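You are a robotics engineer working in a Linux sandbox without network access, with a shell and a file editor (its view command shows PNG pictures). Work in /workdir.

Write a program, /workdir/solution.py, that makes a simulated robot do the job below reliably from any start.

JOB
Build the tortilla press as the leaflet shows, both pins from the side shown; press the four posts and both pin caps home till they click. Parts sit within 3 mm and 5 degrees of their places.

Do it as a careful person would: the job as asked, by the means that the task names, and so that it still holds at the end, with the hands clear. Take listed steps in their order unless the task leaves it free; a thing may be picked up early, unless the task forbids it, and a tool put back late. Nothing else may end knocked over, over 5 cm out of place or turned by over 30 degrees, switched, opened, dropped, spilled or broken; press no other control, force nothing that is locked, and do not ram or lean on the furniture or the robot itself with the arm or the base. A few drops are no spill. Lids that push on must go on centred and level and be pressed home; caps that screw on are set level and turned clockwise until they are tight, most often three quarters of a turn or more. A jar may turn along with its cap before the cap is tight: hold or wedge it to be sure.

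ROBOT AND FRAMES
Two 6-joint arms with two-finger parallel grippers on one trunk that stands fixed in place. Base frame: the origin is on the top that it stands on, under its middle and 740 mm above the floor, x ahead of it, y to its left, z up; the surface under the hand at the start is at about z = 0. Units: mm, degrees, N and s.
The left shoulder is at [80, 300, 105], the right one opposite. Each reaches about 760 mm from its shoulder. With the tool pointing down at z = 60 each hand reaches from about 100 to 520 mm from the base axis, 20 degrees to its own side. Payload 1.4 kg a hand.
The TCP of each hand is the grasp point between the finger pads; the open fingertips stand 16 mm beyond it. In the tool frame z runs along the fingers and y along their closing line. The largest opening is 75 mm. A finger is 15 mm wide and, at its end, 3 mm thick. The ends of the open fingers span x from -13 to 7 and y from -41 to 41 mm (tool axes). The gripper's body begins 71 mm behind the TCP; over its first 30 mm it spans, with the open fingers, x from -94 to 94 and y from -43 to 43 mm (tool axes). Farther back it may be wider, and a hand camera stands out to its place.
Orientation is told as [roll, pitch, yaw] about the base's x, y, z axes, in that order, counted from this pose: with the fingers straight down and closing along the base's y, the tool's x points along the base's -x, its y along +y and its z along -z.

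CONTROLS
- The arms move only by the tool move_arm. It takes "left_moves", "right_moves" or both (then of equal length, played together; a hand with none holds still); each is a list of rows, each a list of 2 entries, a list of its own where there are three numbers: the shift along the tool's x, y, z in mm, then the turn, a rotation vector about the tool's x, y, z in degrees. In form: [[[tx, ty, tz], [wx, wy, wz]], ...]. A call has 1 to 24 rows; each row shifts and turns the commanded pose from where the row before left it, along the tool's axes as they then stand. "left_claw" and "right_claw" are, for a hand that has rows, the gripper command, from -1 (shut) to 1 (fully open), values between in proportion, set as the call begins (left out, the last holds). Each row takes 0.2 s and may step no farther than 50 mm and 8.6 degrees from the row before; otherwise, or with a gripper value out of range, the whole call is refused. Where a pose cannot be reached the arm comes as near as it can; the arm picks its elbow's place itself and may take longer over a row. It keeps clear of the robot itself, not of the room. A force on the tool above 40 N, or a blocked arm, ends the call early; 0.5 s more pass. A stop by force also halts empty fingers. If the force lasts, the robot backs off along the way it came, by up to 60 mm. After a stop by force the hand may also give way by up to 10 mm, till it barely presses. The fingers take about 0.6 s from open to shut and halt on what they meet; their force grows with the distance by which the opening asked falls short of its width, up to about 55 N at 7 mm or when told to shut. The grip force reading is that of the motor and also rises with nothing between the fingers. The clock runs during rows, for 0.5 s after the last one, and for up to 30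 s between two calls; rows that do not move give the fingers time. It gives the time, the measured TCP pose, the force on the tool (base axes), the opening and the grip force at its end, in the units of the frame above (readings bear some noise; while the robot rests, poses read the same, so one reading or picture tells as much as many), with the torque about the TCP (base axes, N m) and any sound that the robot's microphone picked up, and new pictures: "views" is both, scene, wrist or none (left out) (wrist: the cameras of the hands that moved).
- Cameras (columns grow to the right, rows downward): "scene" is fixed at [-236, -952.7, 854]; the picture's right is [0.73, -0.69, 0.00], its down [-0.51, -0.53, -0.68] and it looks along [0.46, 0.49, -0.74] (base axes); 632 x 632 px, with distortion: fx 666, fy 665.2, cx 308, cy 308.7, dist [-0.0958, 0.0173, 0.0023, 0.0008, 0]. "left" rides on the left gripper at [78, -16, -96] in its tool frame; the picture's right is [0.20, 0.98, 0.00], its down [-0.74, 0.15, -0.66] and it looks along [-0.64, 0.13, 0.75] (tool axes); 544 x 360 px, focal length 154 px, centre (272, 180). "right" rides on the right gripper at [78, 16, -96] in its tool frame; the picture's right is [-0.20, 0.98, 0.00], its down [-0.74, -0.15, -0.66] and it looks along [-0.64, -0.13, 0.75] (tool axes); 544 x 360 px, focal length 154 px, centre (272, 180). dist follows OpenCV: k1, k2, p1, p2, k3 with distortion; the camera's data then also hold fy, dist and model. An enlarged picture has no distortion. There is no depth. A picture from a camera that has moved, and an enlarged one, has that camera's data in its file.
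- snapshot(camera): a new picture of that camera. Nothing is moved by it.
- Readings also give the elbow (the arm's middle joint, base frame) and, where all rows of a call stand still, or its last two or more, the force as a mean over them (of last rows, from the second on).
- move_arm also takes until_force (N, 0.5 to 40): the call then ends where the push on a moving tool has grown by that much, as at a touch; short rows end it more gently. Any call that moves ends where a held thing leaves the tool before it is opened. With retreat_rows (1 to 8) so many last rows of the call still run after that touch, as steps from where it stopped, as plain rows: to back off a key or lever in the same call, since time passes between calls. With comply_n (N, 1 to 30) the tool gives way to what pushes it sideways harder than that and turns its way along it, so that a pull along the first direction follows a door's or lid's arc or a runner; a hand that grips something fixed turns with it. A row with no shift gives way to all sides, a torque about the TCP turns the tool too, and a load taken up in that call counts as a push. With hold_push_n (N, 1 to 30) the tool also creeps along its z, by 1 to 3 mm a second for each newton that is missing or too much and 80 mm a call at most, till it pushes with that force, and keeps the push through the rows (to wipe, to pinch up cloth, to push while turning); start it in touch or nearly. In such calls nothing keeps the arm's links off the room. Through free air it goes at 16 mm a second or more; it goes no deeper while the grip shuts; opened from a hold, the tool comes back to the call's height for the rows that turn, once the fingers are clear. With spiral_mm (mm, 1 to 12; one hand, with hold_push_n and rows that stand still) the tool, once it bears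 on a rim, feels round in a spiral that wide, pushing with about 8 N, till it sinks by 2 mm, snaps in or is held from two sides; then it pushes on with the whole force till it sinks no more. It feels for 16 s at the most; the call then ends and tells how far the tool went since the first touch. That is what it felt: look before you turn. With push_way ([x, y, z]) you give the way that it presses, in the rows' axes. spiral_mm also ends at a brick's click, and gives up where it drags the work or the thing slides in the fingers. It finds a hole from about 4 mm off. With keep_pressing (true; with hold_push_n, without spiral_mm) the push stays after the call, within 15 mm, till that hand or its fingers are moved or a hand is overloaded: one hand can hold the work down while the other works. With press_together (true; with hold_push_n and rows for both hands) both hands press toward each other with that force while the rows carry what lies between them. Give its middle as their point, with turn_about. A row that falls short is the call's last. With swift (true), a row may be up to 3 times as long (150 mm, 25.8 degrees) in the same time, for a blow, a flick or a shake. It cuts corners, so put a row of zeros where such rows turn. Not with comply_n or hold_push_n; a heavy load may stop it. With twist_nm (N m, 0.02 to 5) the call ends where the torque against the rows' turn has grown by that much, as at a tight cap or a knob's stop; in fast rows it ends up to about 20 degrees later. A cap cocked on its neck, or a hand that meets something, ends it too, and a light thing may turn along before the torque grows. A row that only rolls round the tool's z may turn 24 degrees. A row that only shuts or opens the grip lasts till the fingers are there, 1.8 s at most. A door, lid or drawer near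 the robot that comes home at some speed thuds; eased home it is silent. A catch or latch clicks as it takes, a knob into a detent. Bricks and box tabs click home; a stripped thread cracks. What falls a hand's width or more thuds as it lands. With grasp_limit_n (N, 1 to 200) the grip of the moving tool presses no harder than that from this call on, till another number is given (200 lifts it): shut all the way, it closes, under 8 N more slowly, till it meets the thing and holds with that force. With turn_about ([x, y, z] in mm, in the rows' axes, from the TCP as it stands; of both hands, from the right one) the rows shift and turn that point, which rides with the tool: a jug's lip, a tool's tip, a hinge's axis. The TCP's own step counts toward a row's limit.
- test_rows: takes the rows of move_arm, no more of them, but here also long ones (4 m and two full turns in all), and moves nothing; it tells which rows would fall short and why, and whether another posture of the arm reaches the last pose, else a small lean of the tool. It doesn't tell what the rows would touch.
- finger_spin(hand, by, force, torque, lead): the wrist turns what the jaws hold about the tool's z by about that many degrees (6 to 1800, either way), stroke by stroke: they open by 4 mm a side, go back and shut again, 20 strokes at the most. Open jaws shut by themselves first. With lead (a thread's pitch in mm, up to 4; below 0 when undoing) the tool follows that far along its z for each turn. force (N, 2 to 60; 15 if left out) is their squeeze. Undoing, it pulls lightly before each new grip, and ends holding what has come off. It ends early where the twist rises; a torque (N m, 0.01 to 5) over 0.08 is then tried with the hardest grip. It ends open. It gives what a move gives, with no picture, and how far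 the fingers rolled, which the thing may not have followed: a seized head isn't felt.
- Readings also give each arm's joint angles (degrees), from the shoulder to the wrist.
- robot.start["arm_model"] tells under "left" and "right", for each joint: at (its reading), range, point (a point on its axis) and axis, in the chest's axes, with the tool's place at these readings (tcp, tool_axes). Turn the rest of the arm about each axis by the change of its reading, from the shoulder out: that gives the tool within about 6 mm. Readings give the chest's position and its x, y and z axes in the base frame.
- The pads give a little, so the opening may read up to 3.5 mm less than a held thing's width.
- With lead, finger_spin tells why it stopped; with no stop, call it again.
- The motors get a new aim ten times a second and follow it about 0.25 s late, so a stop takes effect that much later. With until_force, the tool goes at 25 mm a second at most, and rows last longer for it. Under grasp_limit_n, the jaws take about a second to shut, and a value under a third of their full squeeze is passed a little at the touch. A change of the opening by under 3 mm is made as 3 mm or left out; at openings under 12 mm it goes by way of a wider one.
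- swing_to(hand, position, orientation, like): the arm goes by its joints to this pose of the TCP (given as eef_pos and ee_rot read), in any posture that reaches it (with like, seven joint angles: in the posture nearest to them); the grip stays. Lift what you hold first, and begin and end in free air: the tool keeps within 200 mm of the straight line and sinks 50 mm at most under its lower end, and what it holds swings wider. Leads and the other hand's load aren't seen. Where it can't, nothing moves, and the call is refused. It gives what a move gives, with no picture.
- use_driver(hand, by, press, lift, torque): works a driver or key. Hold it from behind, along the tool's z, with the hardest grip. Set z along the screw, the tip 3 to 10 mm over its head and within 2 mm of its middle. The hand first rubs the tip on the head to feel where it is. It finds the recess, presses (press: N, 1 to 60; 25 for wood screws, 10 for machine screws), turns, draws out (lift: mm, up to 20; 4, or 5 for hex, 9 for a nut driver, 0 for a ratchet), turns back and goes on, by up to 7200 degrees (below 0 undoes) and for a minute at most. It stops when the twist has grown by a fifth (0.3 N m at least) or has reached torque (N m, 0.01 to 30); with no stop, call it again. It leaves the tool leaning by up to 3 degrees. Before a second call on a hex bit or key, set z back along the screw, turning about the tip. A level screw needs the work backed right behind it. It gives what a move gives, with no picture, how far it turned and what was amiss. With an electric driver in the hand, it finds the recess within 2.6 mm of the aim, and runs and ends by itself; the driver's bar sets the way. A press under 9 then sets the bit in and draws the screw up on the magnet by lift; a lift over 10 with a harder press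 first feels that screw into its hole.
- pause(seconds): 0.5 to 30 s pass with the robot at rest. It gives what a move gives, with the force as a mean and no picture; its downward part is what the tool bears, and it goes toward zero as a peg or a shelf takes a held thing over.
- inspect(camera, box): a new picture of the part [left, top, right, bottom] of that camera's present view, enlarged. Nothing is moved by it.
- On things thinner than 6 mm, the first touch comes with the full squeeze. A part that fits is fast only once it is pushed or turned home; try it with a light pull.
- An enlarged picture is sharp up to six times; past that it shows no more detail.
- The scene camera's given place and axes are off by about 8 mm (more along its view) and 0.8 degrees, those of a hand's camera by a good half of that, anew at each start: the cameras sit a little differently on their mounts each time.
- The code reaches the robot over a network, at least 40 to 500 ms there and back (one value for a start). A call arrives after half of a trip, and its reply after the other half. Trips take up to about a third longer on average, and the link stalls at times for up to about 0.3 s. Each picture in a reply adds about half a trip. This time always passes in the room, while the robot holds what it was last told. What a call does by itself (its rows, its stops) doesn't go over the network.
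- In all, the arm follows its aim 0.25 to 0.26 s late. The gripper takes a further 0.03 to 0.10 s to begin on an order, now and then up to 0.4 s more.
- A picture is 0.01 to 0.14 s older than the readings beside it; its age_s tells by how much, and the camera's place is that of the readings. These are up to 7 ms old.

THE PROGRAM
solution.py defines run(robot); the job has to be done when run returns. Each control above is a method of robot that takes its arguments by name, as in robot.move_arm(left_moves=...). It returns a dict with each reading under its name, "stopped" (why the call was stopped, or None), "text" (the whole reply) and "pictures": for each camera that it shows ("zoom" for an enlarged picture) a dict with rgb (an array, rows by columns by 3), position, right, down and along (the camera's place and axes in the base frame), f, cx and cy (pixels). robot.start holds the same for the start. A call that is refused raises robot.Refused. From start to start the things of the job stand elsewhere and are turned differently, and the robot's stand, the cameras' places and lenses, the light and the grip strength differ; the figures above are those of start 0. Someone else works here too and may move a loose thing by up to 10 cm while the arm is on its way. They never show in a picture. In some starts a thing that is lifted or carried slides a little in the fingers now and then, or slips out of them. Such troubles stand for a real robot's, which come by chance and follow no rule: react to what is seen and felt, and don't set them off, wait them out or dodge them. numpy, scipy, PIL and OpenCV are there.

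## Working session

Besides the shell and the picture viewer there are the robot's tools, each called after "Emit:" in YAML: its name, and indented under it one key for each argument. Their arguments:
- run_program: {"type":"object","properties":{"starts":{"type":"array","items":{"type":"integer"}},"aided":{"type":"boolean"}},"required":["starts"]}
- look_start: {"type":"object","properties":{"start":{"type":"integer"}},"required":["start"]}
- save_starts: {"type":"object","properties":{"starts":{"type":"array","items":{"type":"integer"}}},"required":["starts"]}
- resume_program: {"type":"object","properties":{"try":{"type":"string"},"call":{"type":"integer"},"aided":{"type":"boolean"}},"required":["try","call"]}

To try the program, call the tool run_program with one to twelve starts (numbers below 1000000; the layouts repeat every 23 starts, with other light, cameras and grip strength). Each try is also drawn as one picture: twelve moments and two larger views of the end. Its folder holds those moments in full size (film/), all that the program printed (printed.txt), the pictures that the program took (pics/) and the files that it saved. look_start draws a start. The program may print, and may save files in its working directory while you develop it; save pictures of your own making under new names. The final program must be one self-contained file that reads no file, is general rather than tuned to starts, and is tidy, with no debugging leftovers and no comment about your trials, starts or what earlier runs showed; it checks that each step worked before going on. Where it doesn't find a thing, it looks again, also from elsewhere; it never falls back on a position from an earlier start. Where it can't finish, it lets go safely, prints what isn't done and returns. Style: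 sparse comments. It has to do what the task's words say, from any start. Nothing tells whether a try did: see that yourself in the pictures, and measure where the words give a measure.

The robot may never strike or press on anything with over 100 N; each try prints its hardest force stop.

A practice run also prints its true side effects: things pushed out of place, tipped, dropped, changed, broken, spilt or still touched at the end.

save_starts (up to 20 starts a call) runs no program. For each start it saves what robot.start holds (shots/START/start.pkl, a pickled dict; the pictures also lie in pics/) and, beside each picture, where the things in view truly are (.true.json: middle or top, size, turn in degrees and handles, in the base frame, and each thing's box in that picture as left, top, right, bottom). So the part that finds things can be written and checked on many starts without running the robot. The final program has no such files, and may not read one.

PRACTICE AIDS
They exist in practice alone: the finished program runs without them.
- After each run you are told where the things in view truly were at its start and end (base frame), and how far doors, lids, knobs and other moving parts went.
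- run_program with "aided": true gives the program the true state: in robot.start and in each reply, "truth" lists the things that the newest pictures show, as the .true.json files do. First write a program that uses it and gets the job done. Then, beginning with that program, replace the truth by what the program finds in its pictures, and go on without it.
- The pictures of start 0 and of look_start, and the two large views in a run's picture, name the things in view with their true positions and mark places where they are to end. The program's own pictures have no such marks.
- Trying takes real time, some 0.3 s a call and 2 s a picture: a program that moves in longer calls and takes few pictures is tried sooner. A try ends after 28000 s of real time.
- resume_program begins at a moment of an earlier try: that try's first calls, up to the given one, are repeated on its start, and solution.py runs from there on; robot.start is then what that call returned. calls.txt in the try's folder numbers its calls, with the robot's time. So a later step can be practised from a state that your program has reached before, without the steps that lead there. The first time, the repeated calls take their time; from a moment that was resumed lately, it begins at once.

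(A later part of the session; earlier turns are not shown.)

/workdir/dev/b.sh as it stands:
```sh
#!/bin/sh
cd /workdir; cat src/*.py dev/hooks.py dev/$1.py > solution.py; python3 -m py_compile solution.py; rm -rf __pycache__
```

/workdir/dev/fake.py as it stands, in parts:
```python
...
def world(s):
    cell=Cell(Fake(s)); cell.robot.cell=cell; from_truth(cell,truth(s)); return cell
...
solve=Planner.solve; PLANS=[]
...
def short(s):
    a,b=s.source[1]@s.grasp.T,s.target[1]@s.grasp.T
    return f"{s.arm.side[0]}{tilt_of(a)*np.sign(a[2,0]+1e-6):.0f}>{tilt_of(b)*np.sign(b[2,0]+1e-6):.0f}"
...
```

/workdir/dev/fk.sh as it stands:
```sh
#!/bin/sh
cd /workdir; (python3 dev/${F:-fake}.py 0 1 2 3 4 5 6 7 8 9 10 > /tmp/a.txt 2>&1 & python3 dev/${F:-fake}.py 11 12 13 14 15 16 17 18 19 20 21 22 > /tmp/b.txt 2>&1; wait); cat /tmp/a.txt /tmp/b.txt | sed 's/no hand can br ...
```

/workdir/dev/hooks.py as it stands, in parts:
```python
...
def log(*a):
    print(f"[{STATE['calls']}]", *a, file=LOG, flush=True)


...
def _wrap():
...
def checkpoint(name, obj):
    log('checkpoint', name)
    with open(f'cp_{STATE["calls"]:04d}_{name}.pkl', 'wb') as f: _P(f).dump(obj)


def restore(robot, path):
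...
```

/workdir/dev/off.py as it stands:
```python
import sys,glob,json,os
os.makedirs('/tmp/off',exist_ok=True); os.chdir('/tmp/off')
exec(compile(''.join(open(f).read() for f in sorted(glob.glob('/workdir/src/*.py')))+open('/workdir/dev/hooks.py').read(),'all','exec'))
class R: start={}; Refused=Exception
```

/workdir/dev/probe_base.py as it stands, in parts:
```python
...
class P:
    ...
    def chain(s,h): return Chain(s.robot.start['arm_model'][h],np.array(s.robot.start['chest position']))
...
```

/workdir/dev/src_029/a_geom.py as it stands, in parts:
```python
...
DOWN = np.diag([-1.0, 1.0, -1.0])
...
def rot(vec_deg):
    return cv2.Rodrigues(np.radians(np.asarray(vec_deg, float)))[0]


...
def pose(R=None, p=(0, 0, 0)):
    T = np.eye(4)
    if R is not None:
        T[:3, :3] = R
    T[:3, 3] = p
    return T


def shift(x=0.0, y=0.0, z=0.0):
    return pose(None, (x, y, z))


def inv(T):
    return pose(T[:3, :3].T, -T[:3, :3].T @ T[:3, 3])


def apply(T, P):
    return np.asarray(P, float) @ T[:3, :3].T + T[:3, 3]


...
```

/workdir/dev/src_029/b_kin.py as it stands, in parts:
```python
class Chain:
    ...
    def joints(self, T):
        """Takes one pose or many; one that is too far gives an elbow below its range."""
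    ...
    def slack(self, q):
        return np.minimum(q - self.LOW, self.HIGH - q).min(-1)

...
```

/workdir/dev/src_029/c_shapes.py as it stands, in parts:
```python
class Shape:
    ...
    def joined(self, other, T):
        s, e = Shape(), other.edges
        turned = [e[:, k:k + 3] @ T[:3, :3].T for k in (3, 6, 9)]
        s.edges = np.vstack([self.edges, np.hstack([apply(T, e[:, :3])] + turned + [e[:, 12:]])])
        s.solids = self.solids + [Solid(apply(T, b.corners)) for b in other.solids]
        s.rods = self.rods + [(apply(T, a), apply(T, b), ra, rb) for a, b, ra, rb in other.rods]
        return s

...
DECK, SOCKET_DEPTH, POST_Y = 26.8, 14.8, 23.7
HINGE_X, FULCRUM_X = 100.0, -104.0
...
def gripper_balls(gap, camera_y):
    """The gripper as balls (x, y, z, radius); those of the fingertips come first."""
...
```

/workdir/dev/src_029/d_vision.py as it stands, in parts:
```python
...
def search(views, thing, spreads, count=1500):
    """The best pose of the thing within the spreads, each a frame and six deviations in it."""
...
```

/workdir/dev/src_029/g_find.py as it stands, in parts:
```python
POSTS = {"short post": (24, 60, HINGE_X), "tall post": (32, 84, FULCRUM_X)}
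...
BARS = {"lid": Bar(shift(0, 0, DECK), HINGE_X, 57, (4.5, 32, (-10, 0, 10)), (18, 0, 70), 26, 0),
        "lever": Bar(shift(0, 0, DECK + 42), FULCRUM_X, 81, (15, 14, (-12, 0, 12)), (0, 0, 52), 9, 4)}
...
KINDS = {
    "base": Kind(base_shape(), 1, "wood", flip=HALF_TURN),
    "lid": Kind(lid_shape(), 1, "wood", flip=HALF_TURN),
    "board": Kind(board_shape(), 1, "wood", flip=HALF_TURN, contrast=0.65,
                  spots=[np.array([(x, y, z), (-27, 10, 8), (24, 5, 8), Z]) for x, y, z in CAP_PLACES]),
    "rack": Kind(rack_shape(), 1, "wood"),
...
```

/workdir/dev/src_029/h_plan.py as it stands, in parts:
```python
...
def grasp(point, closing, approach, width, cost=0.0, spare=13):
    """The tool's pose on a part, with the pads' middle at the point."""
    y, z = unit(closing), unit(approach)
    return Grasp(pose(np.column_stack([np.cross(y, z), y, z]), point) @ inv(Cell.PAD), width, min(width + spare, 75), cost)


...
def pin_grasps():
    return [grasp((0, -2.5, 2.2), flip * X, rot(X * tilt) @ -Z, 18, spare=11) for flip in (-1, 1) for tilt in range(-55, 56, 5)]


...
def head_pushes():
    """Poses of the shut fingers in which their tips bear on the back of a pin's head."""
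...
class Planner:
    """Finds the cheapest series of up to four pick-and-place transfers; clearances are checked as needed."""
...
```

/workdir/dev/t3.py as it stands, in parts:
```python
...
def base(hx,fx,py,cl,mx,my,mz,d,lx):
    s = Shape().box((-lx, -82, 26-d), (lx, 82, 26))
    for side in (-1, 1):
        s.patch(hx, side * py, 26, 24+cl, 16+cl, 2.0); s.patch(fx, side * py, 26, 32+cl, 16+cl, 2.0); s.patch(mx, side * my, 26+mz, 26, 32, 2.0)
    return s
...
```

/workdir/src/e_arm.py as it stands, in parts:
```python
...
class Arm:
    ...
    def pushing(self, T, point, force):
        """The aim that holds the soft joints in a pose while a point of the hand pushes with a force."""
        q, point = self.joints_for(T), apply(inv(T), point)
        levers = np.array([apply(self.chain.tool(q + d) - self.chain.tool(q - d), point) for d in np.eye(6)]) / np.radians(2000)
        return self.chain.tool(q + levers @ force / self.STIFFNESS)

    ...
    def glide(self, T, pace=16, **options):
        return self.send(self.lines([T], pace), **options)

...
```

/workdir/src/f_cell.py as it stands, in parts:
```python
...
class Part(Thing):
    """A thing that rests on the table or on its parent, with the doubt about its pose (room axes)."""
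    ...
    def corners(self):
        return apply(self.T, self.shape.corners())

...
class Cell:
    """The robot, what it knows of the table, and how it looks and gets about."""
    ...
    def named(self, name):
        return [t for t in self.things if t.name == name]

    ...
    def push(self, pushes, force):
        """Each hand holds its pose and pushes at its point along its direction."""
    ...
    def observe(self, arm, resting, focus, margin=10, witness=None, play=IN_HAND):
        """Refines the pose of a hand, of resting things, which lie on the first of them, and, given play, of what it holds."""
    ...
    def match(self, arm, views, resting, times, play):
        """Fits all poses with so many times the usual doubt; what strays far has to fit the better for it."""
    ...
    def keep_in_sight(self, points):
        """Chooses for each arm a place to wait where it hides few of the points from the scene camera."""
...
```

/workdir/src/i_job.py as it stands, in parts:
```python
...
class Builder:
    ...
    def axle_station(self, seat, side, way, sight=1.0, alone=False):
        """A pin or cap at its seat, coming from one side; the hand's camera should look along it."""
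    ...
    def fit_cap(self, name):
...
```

```bash
cd /workdir
cat > dev/q5.py <<'EOF'
exec(open('/workdir/dev/fake.py').read().split("if __name__")[0])
for s in map(int,sys.argv[1:]):
    cell=world(s); b=Builder(cell); b.base=base=cell.named('base')[0]; out=[]
    cell.keep_in_sight(apply(b.base.T, [(x, y, 50) for x in range(-130, 131, 20) for y in range(-100, 101, 25)]))
    for n,(w,h,x) in POSTS.items():
        for side in (1,-1): b.base.shape=b.base.shape.joined(KINDS[n].shape,shift(x,side*POST_Y,12))
    cell.things=[t for t in cell.things if t.name not in POSTS]
    for name,bar in BARS.items():
        p=cell.named(name)[0]; p.T=base.T@bar.seat
        home=shift(bar.x,-POST_Y-15.6,bar.z); pin=Part('pin',KINDS['pin'].shape,base.T@home); cell.things.append(pin)
        for G in (pin_grasps(),head_pushes()):
            try:
                P=Planner(cell,pin,G,[b.axle_station(home,-1,30,0)]*2); st=P.solve()[0]
                T=st.target[1]@st.grasp.T; arm=st.arm
                sl=[arm.chain.slack(arm.chain.joints(arm.pushing(T,apply(base.T@home,0*Y),f*base.T[:3,1]))) for f in (0,36)]
                out.append(f"{(P.total-7)/2:.1f} {short(st).split('>')[0]} sl {sl[0]:.0f}/{sl[1]:.0f}")
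            except Trouble: out.append('none')
    print(s,base.T[:2,3].round(),' | '.join(out),flush=True)
EOF
F=q5 sh dev/fk.sh
```

```text
0 [ 289. -369.] 24.2 r33 sl 18/0 | 0.1 r-14 sl 24/9 | none | 0.3 r-18 sl 17/-12
1 [345. -28.] 22.8 r-45 sl 31/10 | 0.1 r11 sl 23/37 | 22.8 r-45 sl 31/25 | 0.0 r10 sl 26/46
2 [ 346. -217.] 23.0 r-46 sl 16/3 | 0.1 r11 sl 22/20 | 23.8 r33 sl 24/11 | 0.1 r-11 sl 22/23
3 [345.  71.] 22.8 r-45 sl 36/19 | 0.2 r19 sl 24/20 | 22.8 r-45 sl 42/40 | 0.0 r10 sl 24/53
4 [340.  70.] 22.8 r-45 sl 35/17 | 0.2 r19 sl 26/23 | 22.8 r-45 sl 41/36 | 0.0 r10 sl 24/51
5 [359.  68.] 22.8 r-45 sl 35/17 | 0.2 r21 sl 27/23 | 22.8 r-45 sl 44/34 | 0.0 r10 sl 23/50
6 [ 358. -328.] 23.8 r33 sl 24/11 | 0.2 r-18 sl 29/21 | 24.1 r38 sl 20/-1 | 0.1 r-14 sl 22/4
7 [357.  23.] 22.8 r-45 sl 32/12 | 0.2 r-18 sl 32/46 | 22.8 r-45 sl 39/25 | 0.0 r10 sl 25/46
8 [ 318. -221.] 23.0 r-45 sl 17/4 | 0.1 r-11 sl 24/25 | 24.1 r36 sl 19/4 | 0.1 r-14 sl 22/21
9 [343. -10.] 22.8 r-45 sl 31/10 | 0.1 r-14 sl 28/43 | 22.8 r-45 sl 33/23 | 0.0 r10 sl 26/46
10 [340.  70.] 22.8 r-45 sl 35/17 | 0.2 r19 sl 26/23 | 22.8 r-45 sl 41/36 | 0.0 r10 sl 24/51
11 [340.  70.] 22.8 r-45 sl 35/17 | 0.2 r19 sl 26/23 | 22.8 r-45 sl 41/36 | 0.0 r10 sl 24/51
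12 [ 340. -330.] 23.8 r33 sl 23/9 | 0.1 r-14 sl 23/13 | 24.4 r41 sl 18/-4 | 0.1 r-14 sl 20/-0
13 [340.  70.] 22.8 r-45 sl 35/17 | 0.2 r19 sl 26/23 | 22.8 r-45 sl 41/36 | 0.0 r10 sl 24/51
14 [297. -17.] 22.8 r-45 sl 31/11 | 0.1 r10 sl 20/35 | 22.8 r-45 sl 26/27 | 0.0 r10 sl 27/48
15 [ 340. -130.] 22.8 r-45 sl 27/4 | 0.1 r11 sl 24/29 | 22.8 r-45 sl 28/5 | 0.0 r10 sl 22/35
16 [356.  81.] 22.8 r-45 sl 37/18 | 0.3 r21 sl 28/25 | 22.8 r-45 sl 44/32 | 0.0 r10 sl 22/49
17 [340.  20.] 22.8 r-45 sl 33/13 | 0.1 r-14 sl 27/44 | 22.8 r-45 sl 35/30 | 0.0 r10 sl 26/48
18 [ 337. -238.] 23.7 r30 sl 24/16 | 0.1 r11 sl 21/18 | 23.9 r36 sl 22/5 | 0.1 r-14 sl 23/19
19 [340. -30.] 22.8 r-45 sl 30/9 | 0.1 r11 sl 23/36 | 22.8 r-45 sl 30/22 | 0.0 r10 sl 26/45
20 [ 328. -121.] 22.8 r-45 sl 28/5 | 0.1 r-11 sl 24/34 | 22.8 r-45 sl 26/9 | 0.0 r10 sl 23/39
21 [300.  93.] 22.8 l-45 sl 19/11 | 0.0 l10 sl 29/39 | 22.8 l-45 sl 28/5 | 0.1 l11 sl 22/30
22 [334.  31.] 22.8 r-45 sl 34/15 | 0.1 r-14 sl 28/46 | 22.8 r-45 sl 35/34 | 0.0 r10 sl 26/50
```

```bash
cd /workdir; cat > dev/m7.py <<'EOF'
class Done(BaseException): pass
def push_pose(yaw, lean, low):
    tip = np.array([(x, side * 3, 16) for x in (6, -6.5) for side in (-1, 1)])
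    R = rot(X * lean) @ rot(Z * yaw) @ DOWN
    centre = R @ (0, 0, 16)
    return pose(R, (-centre[0], -8 - (tip @ R[1]).max(), -low - centre[2]))
def trials(b, pushes, families, seed):
    cell, base = b.cell, b.base
    (arm, pa), (backer, pb) = pushes.items()
    rng = np.random.default_rng(seed)
    home = shift(HINGE_X, -POST_Y - 15.6, 57)
    was = base.T
    for yaw, lean, low, n, spread in families:
        G = push_pose(yaw, lean, low)
        backer.glide(base.T @ shift(0, -12) @ home @ G, 8, touching=True)
        for i in range(n):
            if i % 5 == 0:
                base.doubt = np.array([2, 2, 0.2, 0.15, 0.15, 1.0])
                cell.observe(backer, [base], b.pins[HINGE_X].corners(), 70)
            dx, dz = rng.uniform(-1, 1, 2) * spread
            T = base.T @ shift(dx, 0, dz) @ home @ G
            backer.glide(shift(*-8 * base.T[:3, 1]) @ T, 10, touching=True)
            backer.glide(T, 8, touching=True)
            P = {arm: pa, backer: (T, apply(base.T @ home, (dx, -8, -2.5)), pb[2])}
            for f in (22, 32, 38):
                r = cell.push(P, f)
                if r['stopped']: break
            F = backer.force
            cell.push(P, 0)
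            before = arm.read
            backer.glide(shift(*-14 * base.T[:3, 1]) @ T, 8, touching=True)
            moved = (arm.read - before)[:3, 3] @ base.T[:3, 1]
            log('TRIAL', yaw, lean, low, i, round(dx, 1), round(dz, 1), 'F', F[1], 'moved', round(moved, 1), arm.force[1], backer.force[1], r['stopped'] or '', 'STUCK' * int(moved < -2.5))
            if moved < -2.5: print('stuck', yaw, lean, low, i); raise Done
    raise Done
def run(robot):
    _wrap()
    b, name = restore(robot, '030_start101/cp_0380*')
    def press(cell, pushes):
        checkpoint('press', (b, pushes))
        trials(b, pushes, [(30, 10, 2.5, 30, 3)], 1)
    Cell.press = press
    try: b.fit_cap(name)
    except Done: pass
EOF
sh dev/b.sh m7
```

```text
(no output)
```

Emit:
resume_program:
  try: "030_start101"
  call: 380

```text
start 101: the program ran to its end; ended at 760 s after 143 calls; force stops 4, the hardest at 40 N; side effects: tp pin1 is still touched; tp cap0 is still touched; picture: runs/035_start101/film.png
truly, at the start (base frame, mm): press base middle [343.0, -10.0, 14.0], turned -89.0 degrees; press lid middle [265.0, 243.0, 21.0], turned 6.0 degrees; press lever middle [436.0, 264.0, 25.0], turned 5.0 degrees; hinge pin middle [156.0, -362.0, 22.0], turned -4.0 degrees; hinge pin middle [211.0, -365.0, 22.0], turned -4.0 degrees; short post middle [446.0, -213.0, 8.0], turned -118.0 degrees; short post middle [122.0, -121.0, 8.0], turned 44.0 degrees; tall post middle [154.0, 17.0, 8.0], turned 124.0 degrees; tall post middle [410.0, -145.0, 42.0], turned 145.0 degrees; pin cap middle [266.0, -330.0, 17.0], turned 176.0 degrees; pin cap middle [262.0, -390.0, 17.0], turned 176.0 degrees; cactus jelly jar middle [320.0, 395.0, 41.0], turned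 -90.0 degrees; post rack middle [255.0, -195.0, 10.0], turned -90.0 degrees; cactus jelly jar middle [210.0, 395.0, 41.0], turned -90.0 degrees; pin board middle [211.0, -361.0, 11.0], turned -94.0 degrees; gift crate middle [347.0, 565.0, 20.0], turned -90.0 degrees
truly, at the end (base frame, mm): press base middle [328.0, -34.0, 14.0], turned -91.0 degrees; press lid middle [340.0, -34.0, 51.0], turned -91.0 degrees; press lever middle [436.0, 264.0, 25.0], turned 5.0 degrees; hinge pin middle [427.0, -39.0, 60.0], turned -72.0 degrees; short post middle [428.0, -13.0, 47.0], turned -91.0 degrees; short post middle [427.0, -60.0, 43.0], turned -91.0 degrees; tall post middle [223.0, -56.0, 54.0], turned -91.0 degrees; tall post middle [224.0, -8.0, 54.0], turned -91.0 degrees; pin cap middle [428.0, 4.0, 63.0], turned -89.0 degrees; pin cap middle [262.0, -390.0, 17.0], turned 176.0 degrees; tortilla press leaflet middle [601.0, -54.0, 133.0], turned -93.0 degrees; post rack middle [255.0, -195.0, 10.0], turned -90.0 degrees; pin board middle [211.0, -361.0, 11.0], turned -94.0 degrees; cactus jelly jar middle [320.0, 395.0, 41.0], turned -90.0 degrees; cactus jelly jar middle [210.0, 395.0, 41.0], turned -90.0 degrees
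stuck 30 10 2.5 12
```

```bash
cd /workdir; grep -E "TRIAL|checkpoint|heard" runs/035_start101/log.txt | sed 's/  */ /g' | cut -c1-200; ls runs/035_start101 | head; awk '{n=substr($1,2)+0} n>=510' runs/035_start101/log.txt | sed 's/  */ /g' | cut -c1-170
```

```text
[432] checkpoint press
[438] mv l 7 t 604.2 [437.8, 35.0, 68.3] F [4.5, 23.1, 1.3] gap 16.8 ['heard: snap']
[438] mv r 7 t 604.2 [444.2, -58.4, 74.8] F [-1.8, -27.5, 0.8] gap 0.0 ['heard: snap']
[441] TRIAL 30 10 2.5 0 0.1 2.7 F -24.4 moved -0.5 23.2 -21.0 
[447] TRIAL 30 10 2.5 1 -2.1 2.7 F -4.8 moved 0.0 3.0 3.8 stopped in row 5 (right hand): the arm was blocked (hand on something outside); the commanded pose is now the measured one 
[454] TRIAL 30 10 2.5 2 -1.1 -0.5 F -2.4 moved -0.4 5.8 3.9 stopped in row 5 (right hand): the arm was blocked; the commanded pose is now the measured one 
[461] TRIAL 30 10 2.5 3 2.0 -0.5 F -6.2 moved 0.6 -0.1 1.7 stopped in row 3 (left hand): the force on the tool passed its limit at 40 N (the readings are from after the stop) (hand on the other arm); 
[468] TRIAL 30 10 2.5 4 0.3 -2.8 F -6.2 moved 0.8 -1.0 3.7 stopped in row 5 (left hand): the force on the tool passed its limit at 40 N (the readings are from after the stop) (hand on the other arm); 
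[476] TRIAL 30 10 2.5 5 1.5 0.2 F -5.6 moved 0.6 -5.0 5.0 stopped in row 12 (left hand): the arm was blocked (hand on the other arm); the commanded pose is now the measured one 
[483] TRIAL 30 10 2.5 6 -1.0 1.7 F -27.6 moved 0.0 13.7 -9.3 
[487] mv l 11 t 693.2 [436.4, 28.6, 71.2] F [-7.3, -3.5, -6.6] gap 16.5 ['heard: pop', 'stops so far: 6, the hardest at 40 N']
[487] mv r 11 t 693.2 [452.3, -59.5, 70.9] F [-4.9, 0.8, -2.6] gap 0.0 ['heard: pop', 'stops so far: 6, the hardest at 40 N']
[488] TRIAL 30 10 2.5 7 -1.2 -0.3 F -2.8 moved 0.5 -3.1 4.2 stopped in row 6 (left hand): the force on the tool passed its limit at 40 N (the readings are from after the stop) (hand on the other arm);
[494] TRIAL 30 10 2.5 8 -2.2 -0.6 F -2.4 moved 0.0 -2.8 3.0 stopped in row 7 (left hand): the arm was blocked (arm near the other arm); the commanded pose is now the measured one 
[501] TRIAL 30 10 2.5 9 -1.8 -1.4 F -4.5 moved 0.1 1.1 2.9 stopped in row 3 (left hand): the arm was blocked (arm near the other arm); the commanded pose is now the measured one 
[509] TRIAL 30 10 2.5 10 1.5 -1.3 F -4.6 moved 0.0 0.7 3.2 stopped in row 2 (left hand): the arm was blocked (arm near the other arm); the commanded pose is now the measured one 
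[516] TRIAL 30 10 2.5 11 -0.1 2.9 F -1.2 moved 1.0 -0.4 3.4 stopped in row 5 (left hand): the arm was blocked (hand on the other arm); the commanded pose is now the measured one 
[523] TRIAL 30 10 2.5 12 2.8 1.3 F -32.5 moved -3.1 -0.3 3.2 STUCK
calls.txt
cp_0432_press.pkl
film
film.png
log.txt
obs
pics
printed.txt
solution.py
[510] mv r 2 t 733.3 [437.2, -77.8, 72.9] F [-4.1, -3.1, -1.5] gap 0.0 ['stops so far: 9, the hardest at 40 N']
[511] mv r 3 t 734.6 [437.5, -75.3, 74.2] F [-5.1, -5.5, -2.0] gap 0.0 ['stops so far: 9, the hardest at 40 N']
[512] mv l 14 t 738.1 [432.0, 26.6, 72.7] F [-3.4, 15.9, -3.6] gap 16.5 ['stops so far: 9, the hardest at 40 N']
[512] mv r 14 t 738.1 [449.5, -50.3, 76.2] F [7.7, -12.1, 5.4] gap 0.0 ['stops so far: 9, the hardest at 40 N']
[513] mv l 7 t 740.2 [433.3, 2.9, 89.0] F [2.0, 18.8, -4.3] gap 16.5 ['stops so far: 9, the hardest at 40 N']
[513] mv r 7 t 740.2 [451.8, -12.6, 87.8] F [-3.7, -23.1, -4.2] gap 0.0 ['stops so far: 9, the hardest at 40 N']
[514] mv l 5 t 741.7 [432.3, 15.1, 79.6] F [2.0, 3.8, -4.1] gap 16.5 stopped in row 5 (left hand): the arm was blocked (hand on the other arm); the commanded pose is now 
[514] mv r 5 t 741.7 [451.7, -18.9, 84.1] F [6.1, -1.2, 0.6] gap 0.0 stopped in row 5 (left hand): the arm was blocked (hand on the other arm); the commanded pose is now 
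[515] mv l 13 t 745.0 [434.4, 24.8, 73.7] F [-6.4, -2.0, -7.0] gap 16.5 ['stops so far: 10, the hardest at 40 N']
[515] mv r 13 t 745.0 [448.1, -59.8, 75.5] F [4.2, 3.3, 2.0] gap 0.0 ['stops so far: 10, the hardest at 40 N']
[516] mv r 4 t 746.5 [444.2, -77.5, 72.7] F [6.9, 3.4, 1.7] gap 0.0 ['stops so far: 10, the hardest at 40 N']
[516] TRIAL 30 10 2.5 11 -0.1 2.9 F -1.2 moved 1.0 -0.4 3.4 stopped in row 5 (left hand): the arm was blocked (hand on the other arm); the commanded pose is now the measu
[517] mv r 2 t 747.6 [443.5, -75.3, 74.1] F [-6.4, -3.6, -1.8] gap 0.0 ['stops so far: 10, the hardest at 40 N']
[518] mv r 3 t 748.9 [444.2, -68.6, 73.8] F [-5.8, -4.2, -2.8] gap 0.0 ['stops so far: 10, the hardest at 40 N']
[519] mv l 14 t 752.4 [430.5, 22.2, 75.5] F [-10.9, 18.8, -7.9] gap 16.5 ['stops so far: 10, the hardest at 40 N']
[519] mv r 14 t 752.4 [446.5, -54.3, 75.4] F [-9.2, -22.5, -3.7] gap 0.0 ['stops so far: 10, the hardest at 40 N']
[520] mv l 7 t 754.5 [429.2, 20.2, 76.1] F [-10.3, 24.7, -8.3] gap 16.5 ['stops so far: 10, the hardest at 40 N']
[520] mv r 7 t 754.5 [445.3, -50.8, 76.0] F [8.6, -22.1, 3.2] gap 0.0 ['stops so far: 10, the hardest at 40 N']
[521] mv l 5 t 756.2 [428.9, 19.5, 77.1] F [-0.3, 28.2, -5.1] gap 16.5 ['stops so far: 10, the hardest at 40 N']
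[521] mv r 5 t 756.2 [445.5, -48.2, 76.5] F [-3.0, -32.5, -3.1] gap 0.0 ['stops so far: 10, the hardest at 40 N']
[522] mv l 22 t 757.4 [428.4, 19.2, 74.3] F [0.8, 3.2, -2.1] gap 16.5 stopped in row 3 (right hand): the force on the tool passed its limit at 40 N (the readings are from
[522] mv r 22 t 757.4 [449.4, -29.8, 79.5] F [8.2, 1.2, 2.0] gap 0.0 stopped in row 3 (right hand): the force on the tool passed its limit at 40 N (the readings are from 
[523] mv r 10 t 760.1 [442.6, -81.6, 71.8] F [5.5, 3.2, 1.0] gap 0.0 ['stops so far: 11, the hardest at 40 N']
[523] TRIAL 30 10 2.5 12 2.8 1.3 F -32.5 moved -3.1 -0.3 3.2 STUCK
```

```bash
cd /workdir; awk '{n=substr($1,2)+0} n>=432&&n<=447' runs/035_start101/log.txt | sed 's/  */ /g' | cut -c1-200; python3 - <<'EOF'
import re,glob,numpy as np
# drift of the backer's readings (room axes) from the first to the last push, in all cap presses so far
for f in sorted(glob.glob('/workdir/runs/0[23][09]_*/log.txt')):
    L=open(f).read().split('\n'); out=[]
    for i,l in enumerate(L):
        if re.match(r'\[\d+\]\s+press ',l) and L[i-2].split()[0]==l.split()[0] and ' mv ' in L[i-2]:
            f_=int(l.split()[2]); P=[(np.array(eval(re.search(r't [\d.]+ (\[.*?\])',x)[1])), 'gap 0.0' in x) for x in L[i-2:i]]
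            p=[a for a,b in P if b]
            if not p: continue
            if f_==2: p0=p[0]
            if 'snap' in L[i-1]: out.append(f'{f_}N {(p[0]-p0).round(0)}')
    print(f.split('/')[3][9:],*out,end=' | ')
EOF
```

```text
[432] mv l 6 t 592.6 [441.7, 47.8, 65.7] F [4.1, -0.4, 1.2] gap 16.8 
[432] checkpoint press
[433] mv r 12 t 595.7 [445.5, -84.3, 70.0] F [-9.5, -4.3, -2.4] gap 0.0 
[434] obs r ['0.83 0.84 0.84 base'] base: [-0.5 2.6 -0.1 0.2 0.1 0.3]
[435] mv r 2 t 597.3 [445.5, -78.2, 72.8] F [-0.4, -0.7, 0.1] gap 0.0 
[436] mv r 3 t 598.6 [445.0, -71.2, 72.6] F [-9.5, -4.3, -2.4] gap 0.0 
[437] mv l 14 t 602.1 [438.3, 37.7, 68.1] F [2.6, 18.4, -0.2] gap 16.8 
[437] mv r 14 t 602.1 [444.8, -61.5, 74.0] F [5.1, -16.8, 0.9] gap 0.0 
[438] mv l 7 t 604.2 [437.8, 35.0, 68.3] F [4.5, 23.1, 1.3] gap 16.8 ['heard: snap']
[438] mv r 7 t 604.2 [444.2, -58.4, 74.8] F [-1.8, -27.5, 0.8] gap 0.0 ['heard: snap']
[439] mv l 5 t 605.6 [437.4, 34.2, 68.5] F [-3.8, 30.3, -2.6] gap 16.8 ['left hand out of reach, approached as far as the arm can: row 3 (row 3: the arm would meet the other arm; short by 4.0 mm and 1
[439] mv r 5 t 605.6 [443.8, -57.6, 74.7] F [9.8, -24.4, 4.8] gap 0.0 ['left hand out of reach, approached as far as the arm can: row 3 (row 3: the arm would meet the other arm; short by 4.0 mm and 1.
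[440] mv l 4 t 607.1 [438.6, 35.8, 68.0] F [-0.4, 23.0, 0.9] gap 16.8 
[440] mv r 4 t 607.1 [444.8, -58.2, 74.0] F [-7.7, -27.9, -0.1] gap 0.0 
[441] mv r 4 t 608.6 [447.8, -59.0, 68.7] F [3.2, -21.0, 2.9] gap 0.0 
[441] TRIAL 30 10 2.5 0 0.1 2.7 F -24.4 moved -0.5 23.2 -21.0 
[442] mv r 2 t 609.8 [448.0, -57.6, 69.7] F [-5.4, -29.5, -3.9] gap 0.0 
[443] mv r 3 t 611.0 [448.1, -56.0, 71.4] F [-5.8, -33.2, -5.1] gap 0.0 
[444] mv l 14 t 612.4 [438.6, 36.9, 68.5] F [3.5, 26.0, 0.9] gap 16.8 ['left hand out of reach, approached as far as the arm can: row 3 (row 3: the arm would meet the other arm; short by 3.0 mm and 1.
[444] mv r 14 t 612.4 [449.3, -53.2, 72.0] F [-7.3, -33.1, -7.7] gap 0.0 ['left hand out of reach, approached as far as the arm can: row 3 (row 3: the arm would meet the other arm; short by 3.0 mm and
[445] mv l 16 t 614.0 [440.3, 45.1, 65.8] F [3.2, 1.3, 2.0] gap 16.8 stopped in row 5 (right hand): the arm was blocked (hand on something outside); the commanded pose is now the measured one ['left h
[445] mv r 16 t 614.0 [446.7, -64.3, 71.5] F [-3.1, -4.8, -2.0] gap 0.0 stopped in row 5 (right hand): the arm was blocked (hand on something outside); the commanded pose is now the measured one ['lef
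[446] mv l 3 t 615.3 [440.2, 44.4, 65.9] F [1.7, 5.0, 1.5] gap 16.8 ['stops so far: 1']
[446] mv r 3 t 615.3 [445.5, -64.7, 72.4] F [8.3, 2.8, 2.7] gap 0.0 ['stops so far: 1']
[447] mv r 4 t 616.8 [445.4, -71.0, 71.4] F [8.3, 3.8, 1.6] gap 0.0 ['stops so far: 1']
[447] TRIAL 30 10 2.5 1 -2.1 2.7 F -4.8 moved 0.0 3.0 3.8 stopped in row 5 (right hand): the arm was blocked (hand on something outside); the commanded pose is now the measured one 
13 | 60 34N [0. 8. 3.] 18N [2. 4. 1.] | 67 26N [ 2. -5.  2.] 26N [ 0. -6.  1.] | 71 22N [-1.  6.  1.] 18N [0. 3. 0.] | 72 18N [-2.  6.  3.] 30N [-4.  8.  5.] | 73 26N [-2.  7.  2.] 22N [-2.  5.  2.] | 74 22N [0. 5. 3.] 30N [2. 7. 1.] | 76 26N [-1.  7.  4.] 22N [-1.  6.  2.] | 77 18N [-2.  4.  0.] 26N [-0.  5. -1.] | 79 26N [-2.  7.  4.] 26N [0. 5. 3.] | 80 30N [-1.  8.  2.] 26N [1. 6. 2.] | 82 30N [-1.  7.  4.] 18N [0. 4. 1.] | 84 26N [-1.  6.  2.] 30N [-0.  6.  2.] | 101 34N [-1.  9.  3.] | 104 14N [-1.  4.  0.] 22N [-2.  4.  0.] | 108 34N [-4.  8.  2.] 18N [-0.  5.  1.] | 109 18N [-1.  6.  2.] 18N [-1.  4.  1.] | 110 14N [-1.  3. -0.] 30N [-2. -4. -1.] | 111 22N [-2.  5.  2.] 34N [-6. -6.  2.] | 112 26N [-1.  6.  2.] 22N [1. 5. 1.] | 113 26N [ 2. -5.  2.] 18N [-0. -5.  1.] | 114 34N [-2.  9.  2.] 30N [0. 7. 2.] | 92 18N [-2.  4. -0.] 34N [ 9. -2.  4.] | 93 22N [-2.  6.  1.] 30N [-1.  6.  2.] | 98 22N [-1.  6.  1.] 18N [-1.  4.  0.] | 
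```

```bash
cd /workdir
cat dev/off.py | head -20; cat > dev/q6.py <<'EOF'
exec(open('/workdir/dev/off.py').read())
b,P=restore(R,'035_start101/cp_0432*')
cell,base=b.cell,b.base
B=inv(base.T)
for f in (0,10,22,30,34,38,42,46):
    balls=[];out=[]
    for arm,(T,pt,way) in P.items():
        V=arm.pushing(T,pt,f*way); q=arm.chain.joints(V)
        balls.append(arm.balls(V,arm.gap,q))
        W=B@V; out.append(f"{arm.side[0]} {W[:3,3].round()} z {W[:3,2].round(2)} q {q.round()}")
    a,c=balls
    D=np.linalg.norm(a[0][:,None]-c[0],axis=2)-a[1][:,None]-c[1]; i,j=np.unravel_index(D.argmin(),D.shape)
    arms=list(P)
    print(f,*out,'sp %.0f'%D.min(),gripper_balls(17,arms[0].camera_y)[i] if i<len(a[0])-15 else i,gripper_balls(0,arms[1].camera_y)[j] if j<len(c[0])-15 else j)
EOF
python3 dev/q6.py
```

```text
import sys,glob,json,os
os.makedirs('/tmp/off',exist_ok=True); os.chdir('/tmp/off')
exec(compile(''.join(open(f).read() for f in sorted(glob.glob('/workdir/src/*.py')))+open('/workdir/dev/hooks.py').read(),'all','exec'))
class R: start={}; Refused=Exception
0 l [105.  58.  66.] z [-0.01 -0.65 -0.76] q [-25.  30.  83.  47. -37.  55.] r [108. -56.  66.] z [ 0.13  0.13 -0.98] q [25. 36. 71. 63.  4. 56.] sp 36 [-92.  -30.5 -45.    0. ] [ 78.  16. -96.  18.]
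10 l [107.  35.  78.] z [-0.03 -0.74 -0.68] q [-26.  30.  83.  43. -42.  55.] r [113. -27.  76.] z [ 0.14  0.27 -0.95] q [25. 36. 71. 59. 11. 58.] sp 19 [-83. -33. -68.  11.] [ 78.  16. -96.  18.]
22 l [107.   9.  96.] z [-0.06 -0.82 -0.57] q [-27.  30.  83.  39. -49.  55.] r [116.   6.  92.] z [ 0.14  0.42 -0.89] q [26. 36. 70. 54. 18. 60.] sp -7 [-60.   24.5 -33.    0. ] [ -7.  33. -68.  11.]
30 l [105.  -7. 109.] z [-0.09 -0.86 -0.5 ] q [-27.  30.  83.  36. -54.  55.] r [116.  26. 105.] z [ 0.14  0.52 -0.84] q [27. 36. 70. 51. 24. 61.] sp -8 [-45.    8.5 -22.    0. ] [ -7.   0. -68.  11.]
34 l [104. -14. 115.] z [-0.11 -0.88 -0.47] q [-27.  30.  82.  34. -56.  55.] r [115.  35. 112.] z [ 0.13  0.57 -0.81] q [27. 36. 70. 49. 26. 62.] sp -14 [-45.   16.5 -68.   11. ] [ -7.  33. -68.  11.]
38 l [102. -21. 122.] z [-0.13 -0.89 -0.43] q [-28.  30.  82.  33. -59.  55.] r [115.  44. 120.] z [ 0.12  0.61 -0.78] q [27. 36. 70. 48. 29. 62.] sp -15 [-45.   16.5 -68.   11. ] [ -7.  33. -68.  11.]
42 l [100. -28. 129.] z [-0.15 -0.91 -0.39] q [-28.  30.  82.  31. -61.  55.] r [113.  53. 127.] z [ 0.11  0.65 -0.75] q [27. 36. 70. 46. 32. 63.] sp -19 [-44.   0. -90.  31.] [ -7.  33. -68.  11.]
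46 l [ 98. -34. 137.] z [-0.17 -0.92 -0.36] q [-28.  30.  82.  30. -63.  55.] r [112.  61. 136.] z [ 0.1   0.69 -0.72] q [28. 36. 70. 44. 34. 63.] sp -22 [-44.   0. -90.  31.] [ -7.  33. -68.  11.]
```

```bash
cd /workdir && ls && wc -l src/*.py && ls dev
```

```text
dev
pics
runs
shots
solution.py
src
start0
    67 src/a_geom.py
    49 src/b_kin.py
   236 src/c_shapes.py
   233 src/d_vision.py
   230 src/e_arm.py
   386 src/f_cell.py
   377 src/g_find.py
   165 src/h_plan.py
   542 src/i_job.py
     9 src/j_run.py
  2294 total
all0.jpg
all1.jpg
b.sh
c.py
cal1.py
cal2.py
cal3.py
cal_-10.pkl
col.py
data.py
dims.py
f1.py
f2.py
f3.py
f4.py
f4.sh
f5.py
f6.py
f7.py
f8.py
f9.py
fake.py
fk.sh
full.py
hooks.py
lay2.py
leaf.jpg
lg.sh
m1.py
m2.py
m3.py
m4.py
m5.py
m6.py
m7.py
o.jpg
off.py
ov.py
p1.py
p2.py
p3.py
p4.py
p5.py
p6.py
pk.py
pl.py
probe_base.py
ps.py
q1.py
q2.py
q3.py
q4.py
q5.py
q6.py
r101.py
r24.py
r24b.py
r45.py
r45b.py
rp.py
rv.py
s1.py
s2.py
sm.py
src_029
sub.py
t1.pkl
t1.py
t2.py
t3.py
t4.py
t5.pkl
t5.py
t6.py
t7.py
tm.py
z11.jpg
z20.jpg
```

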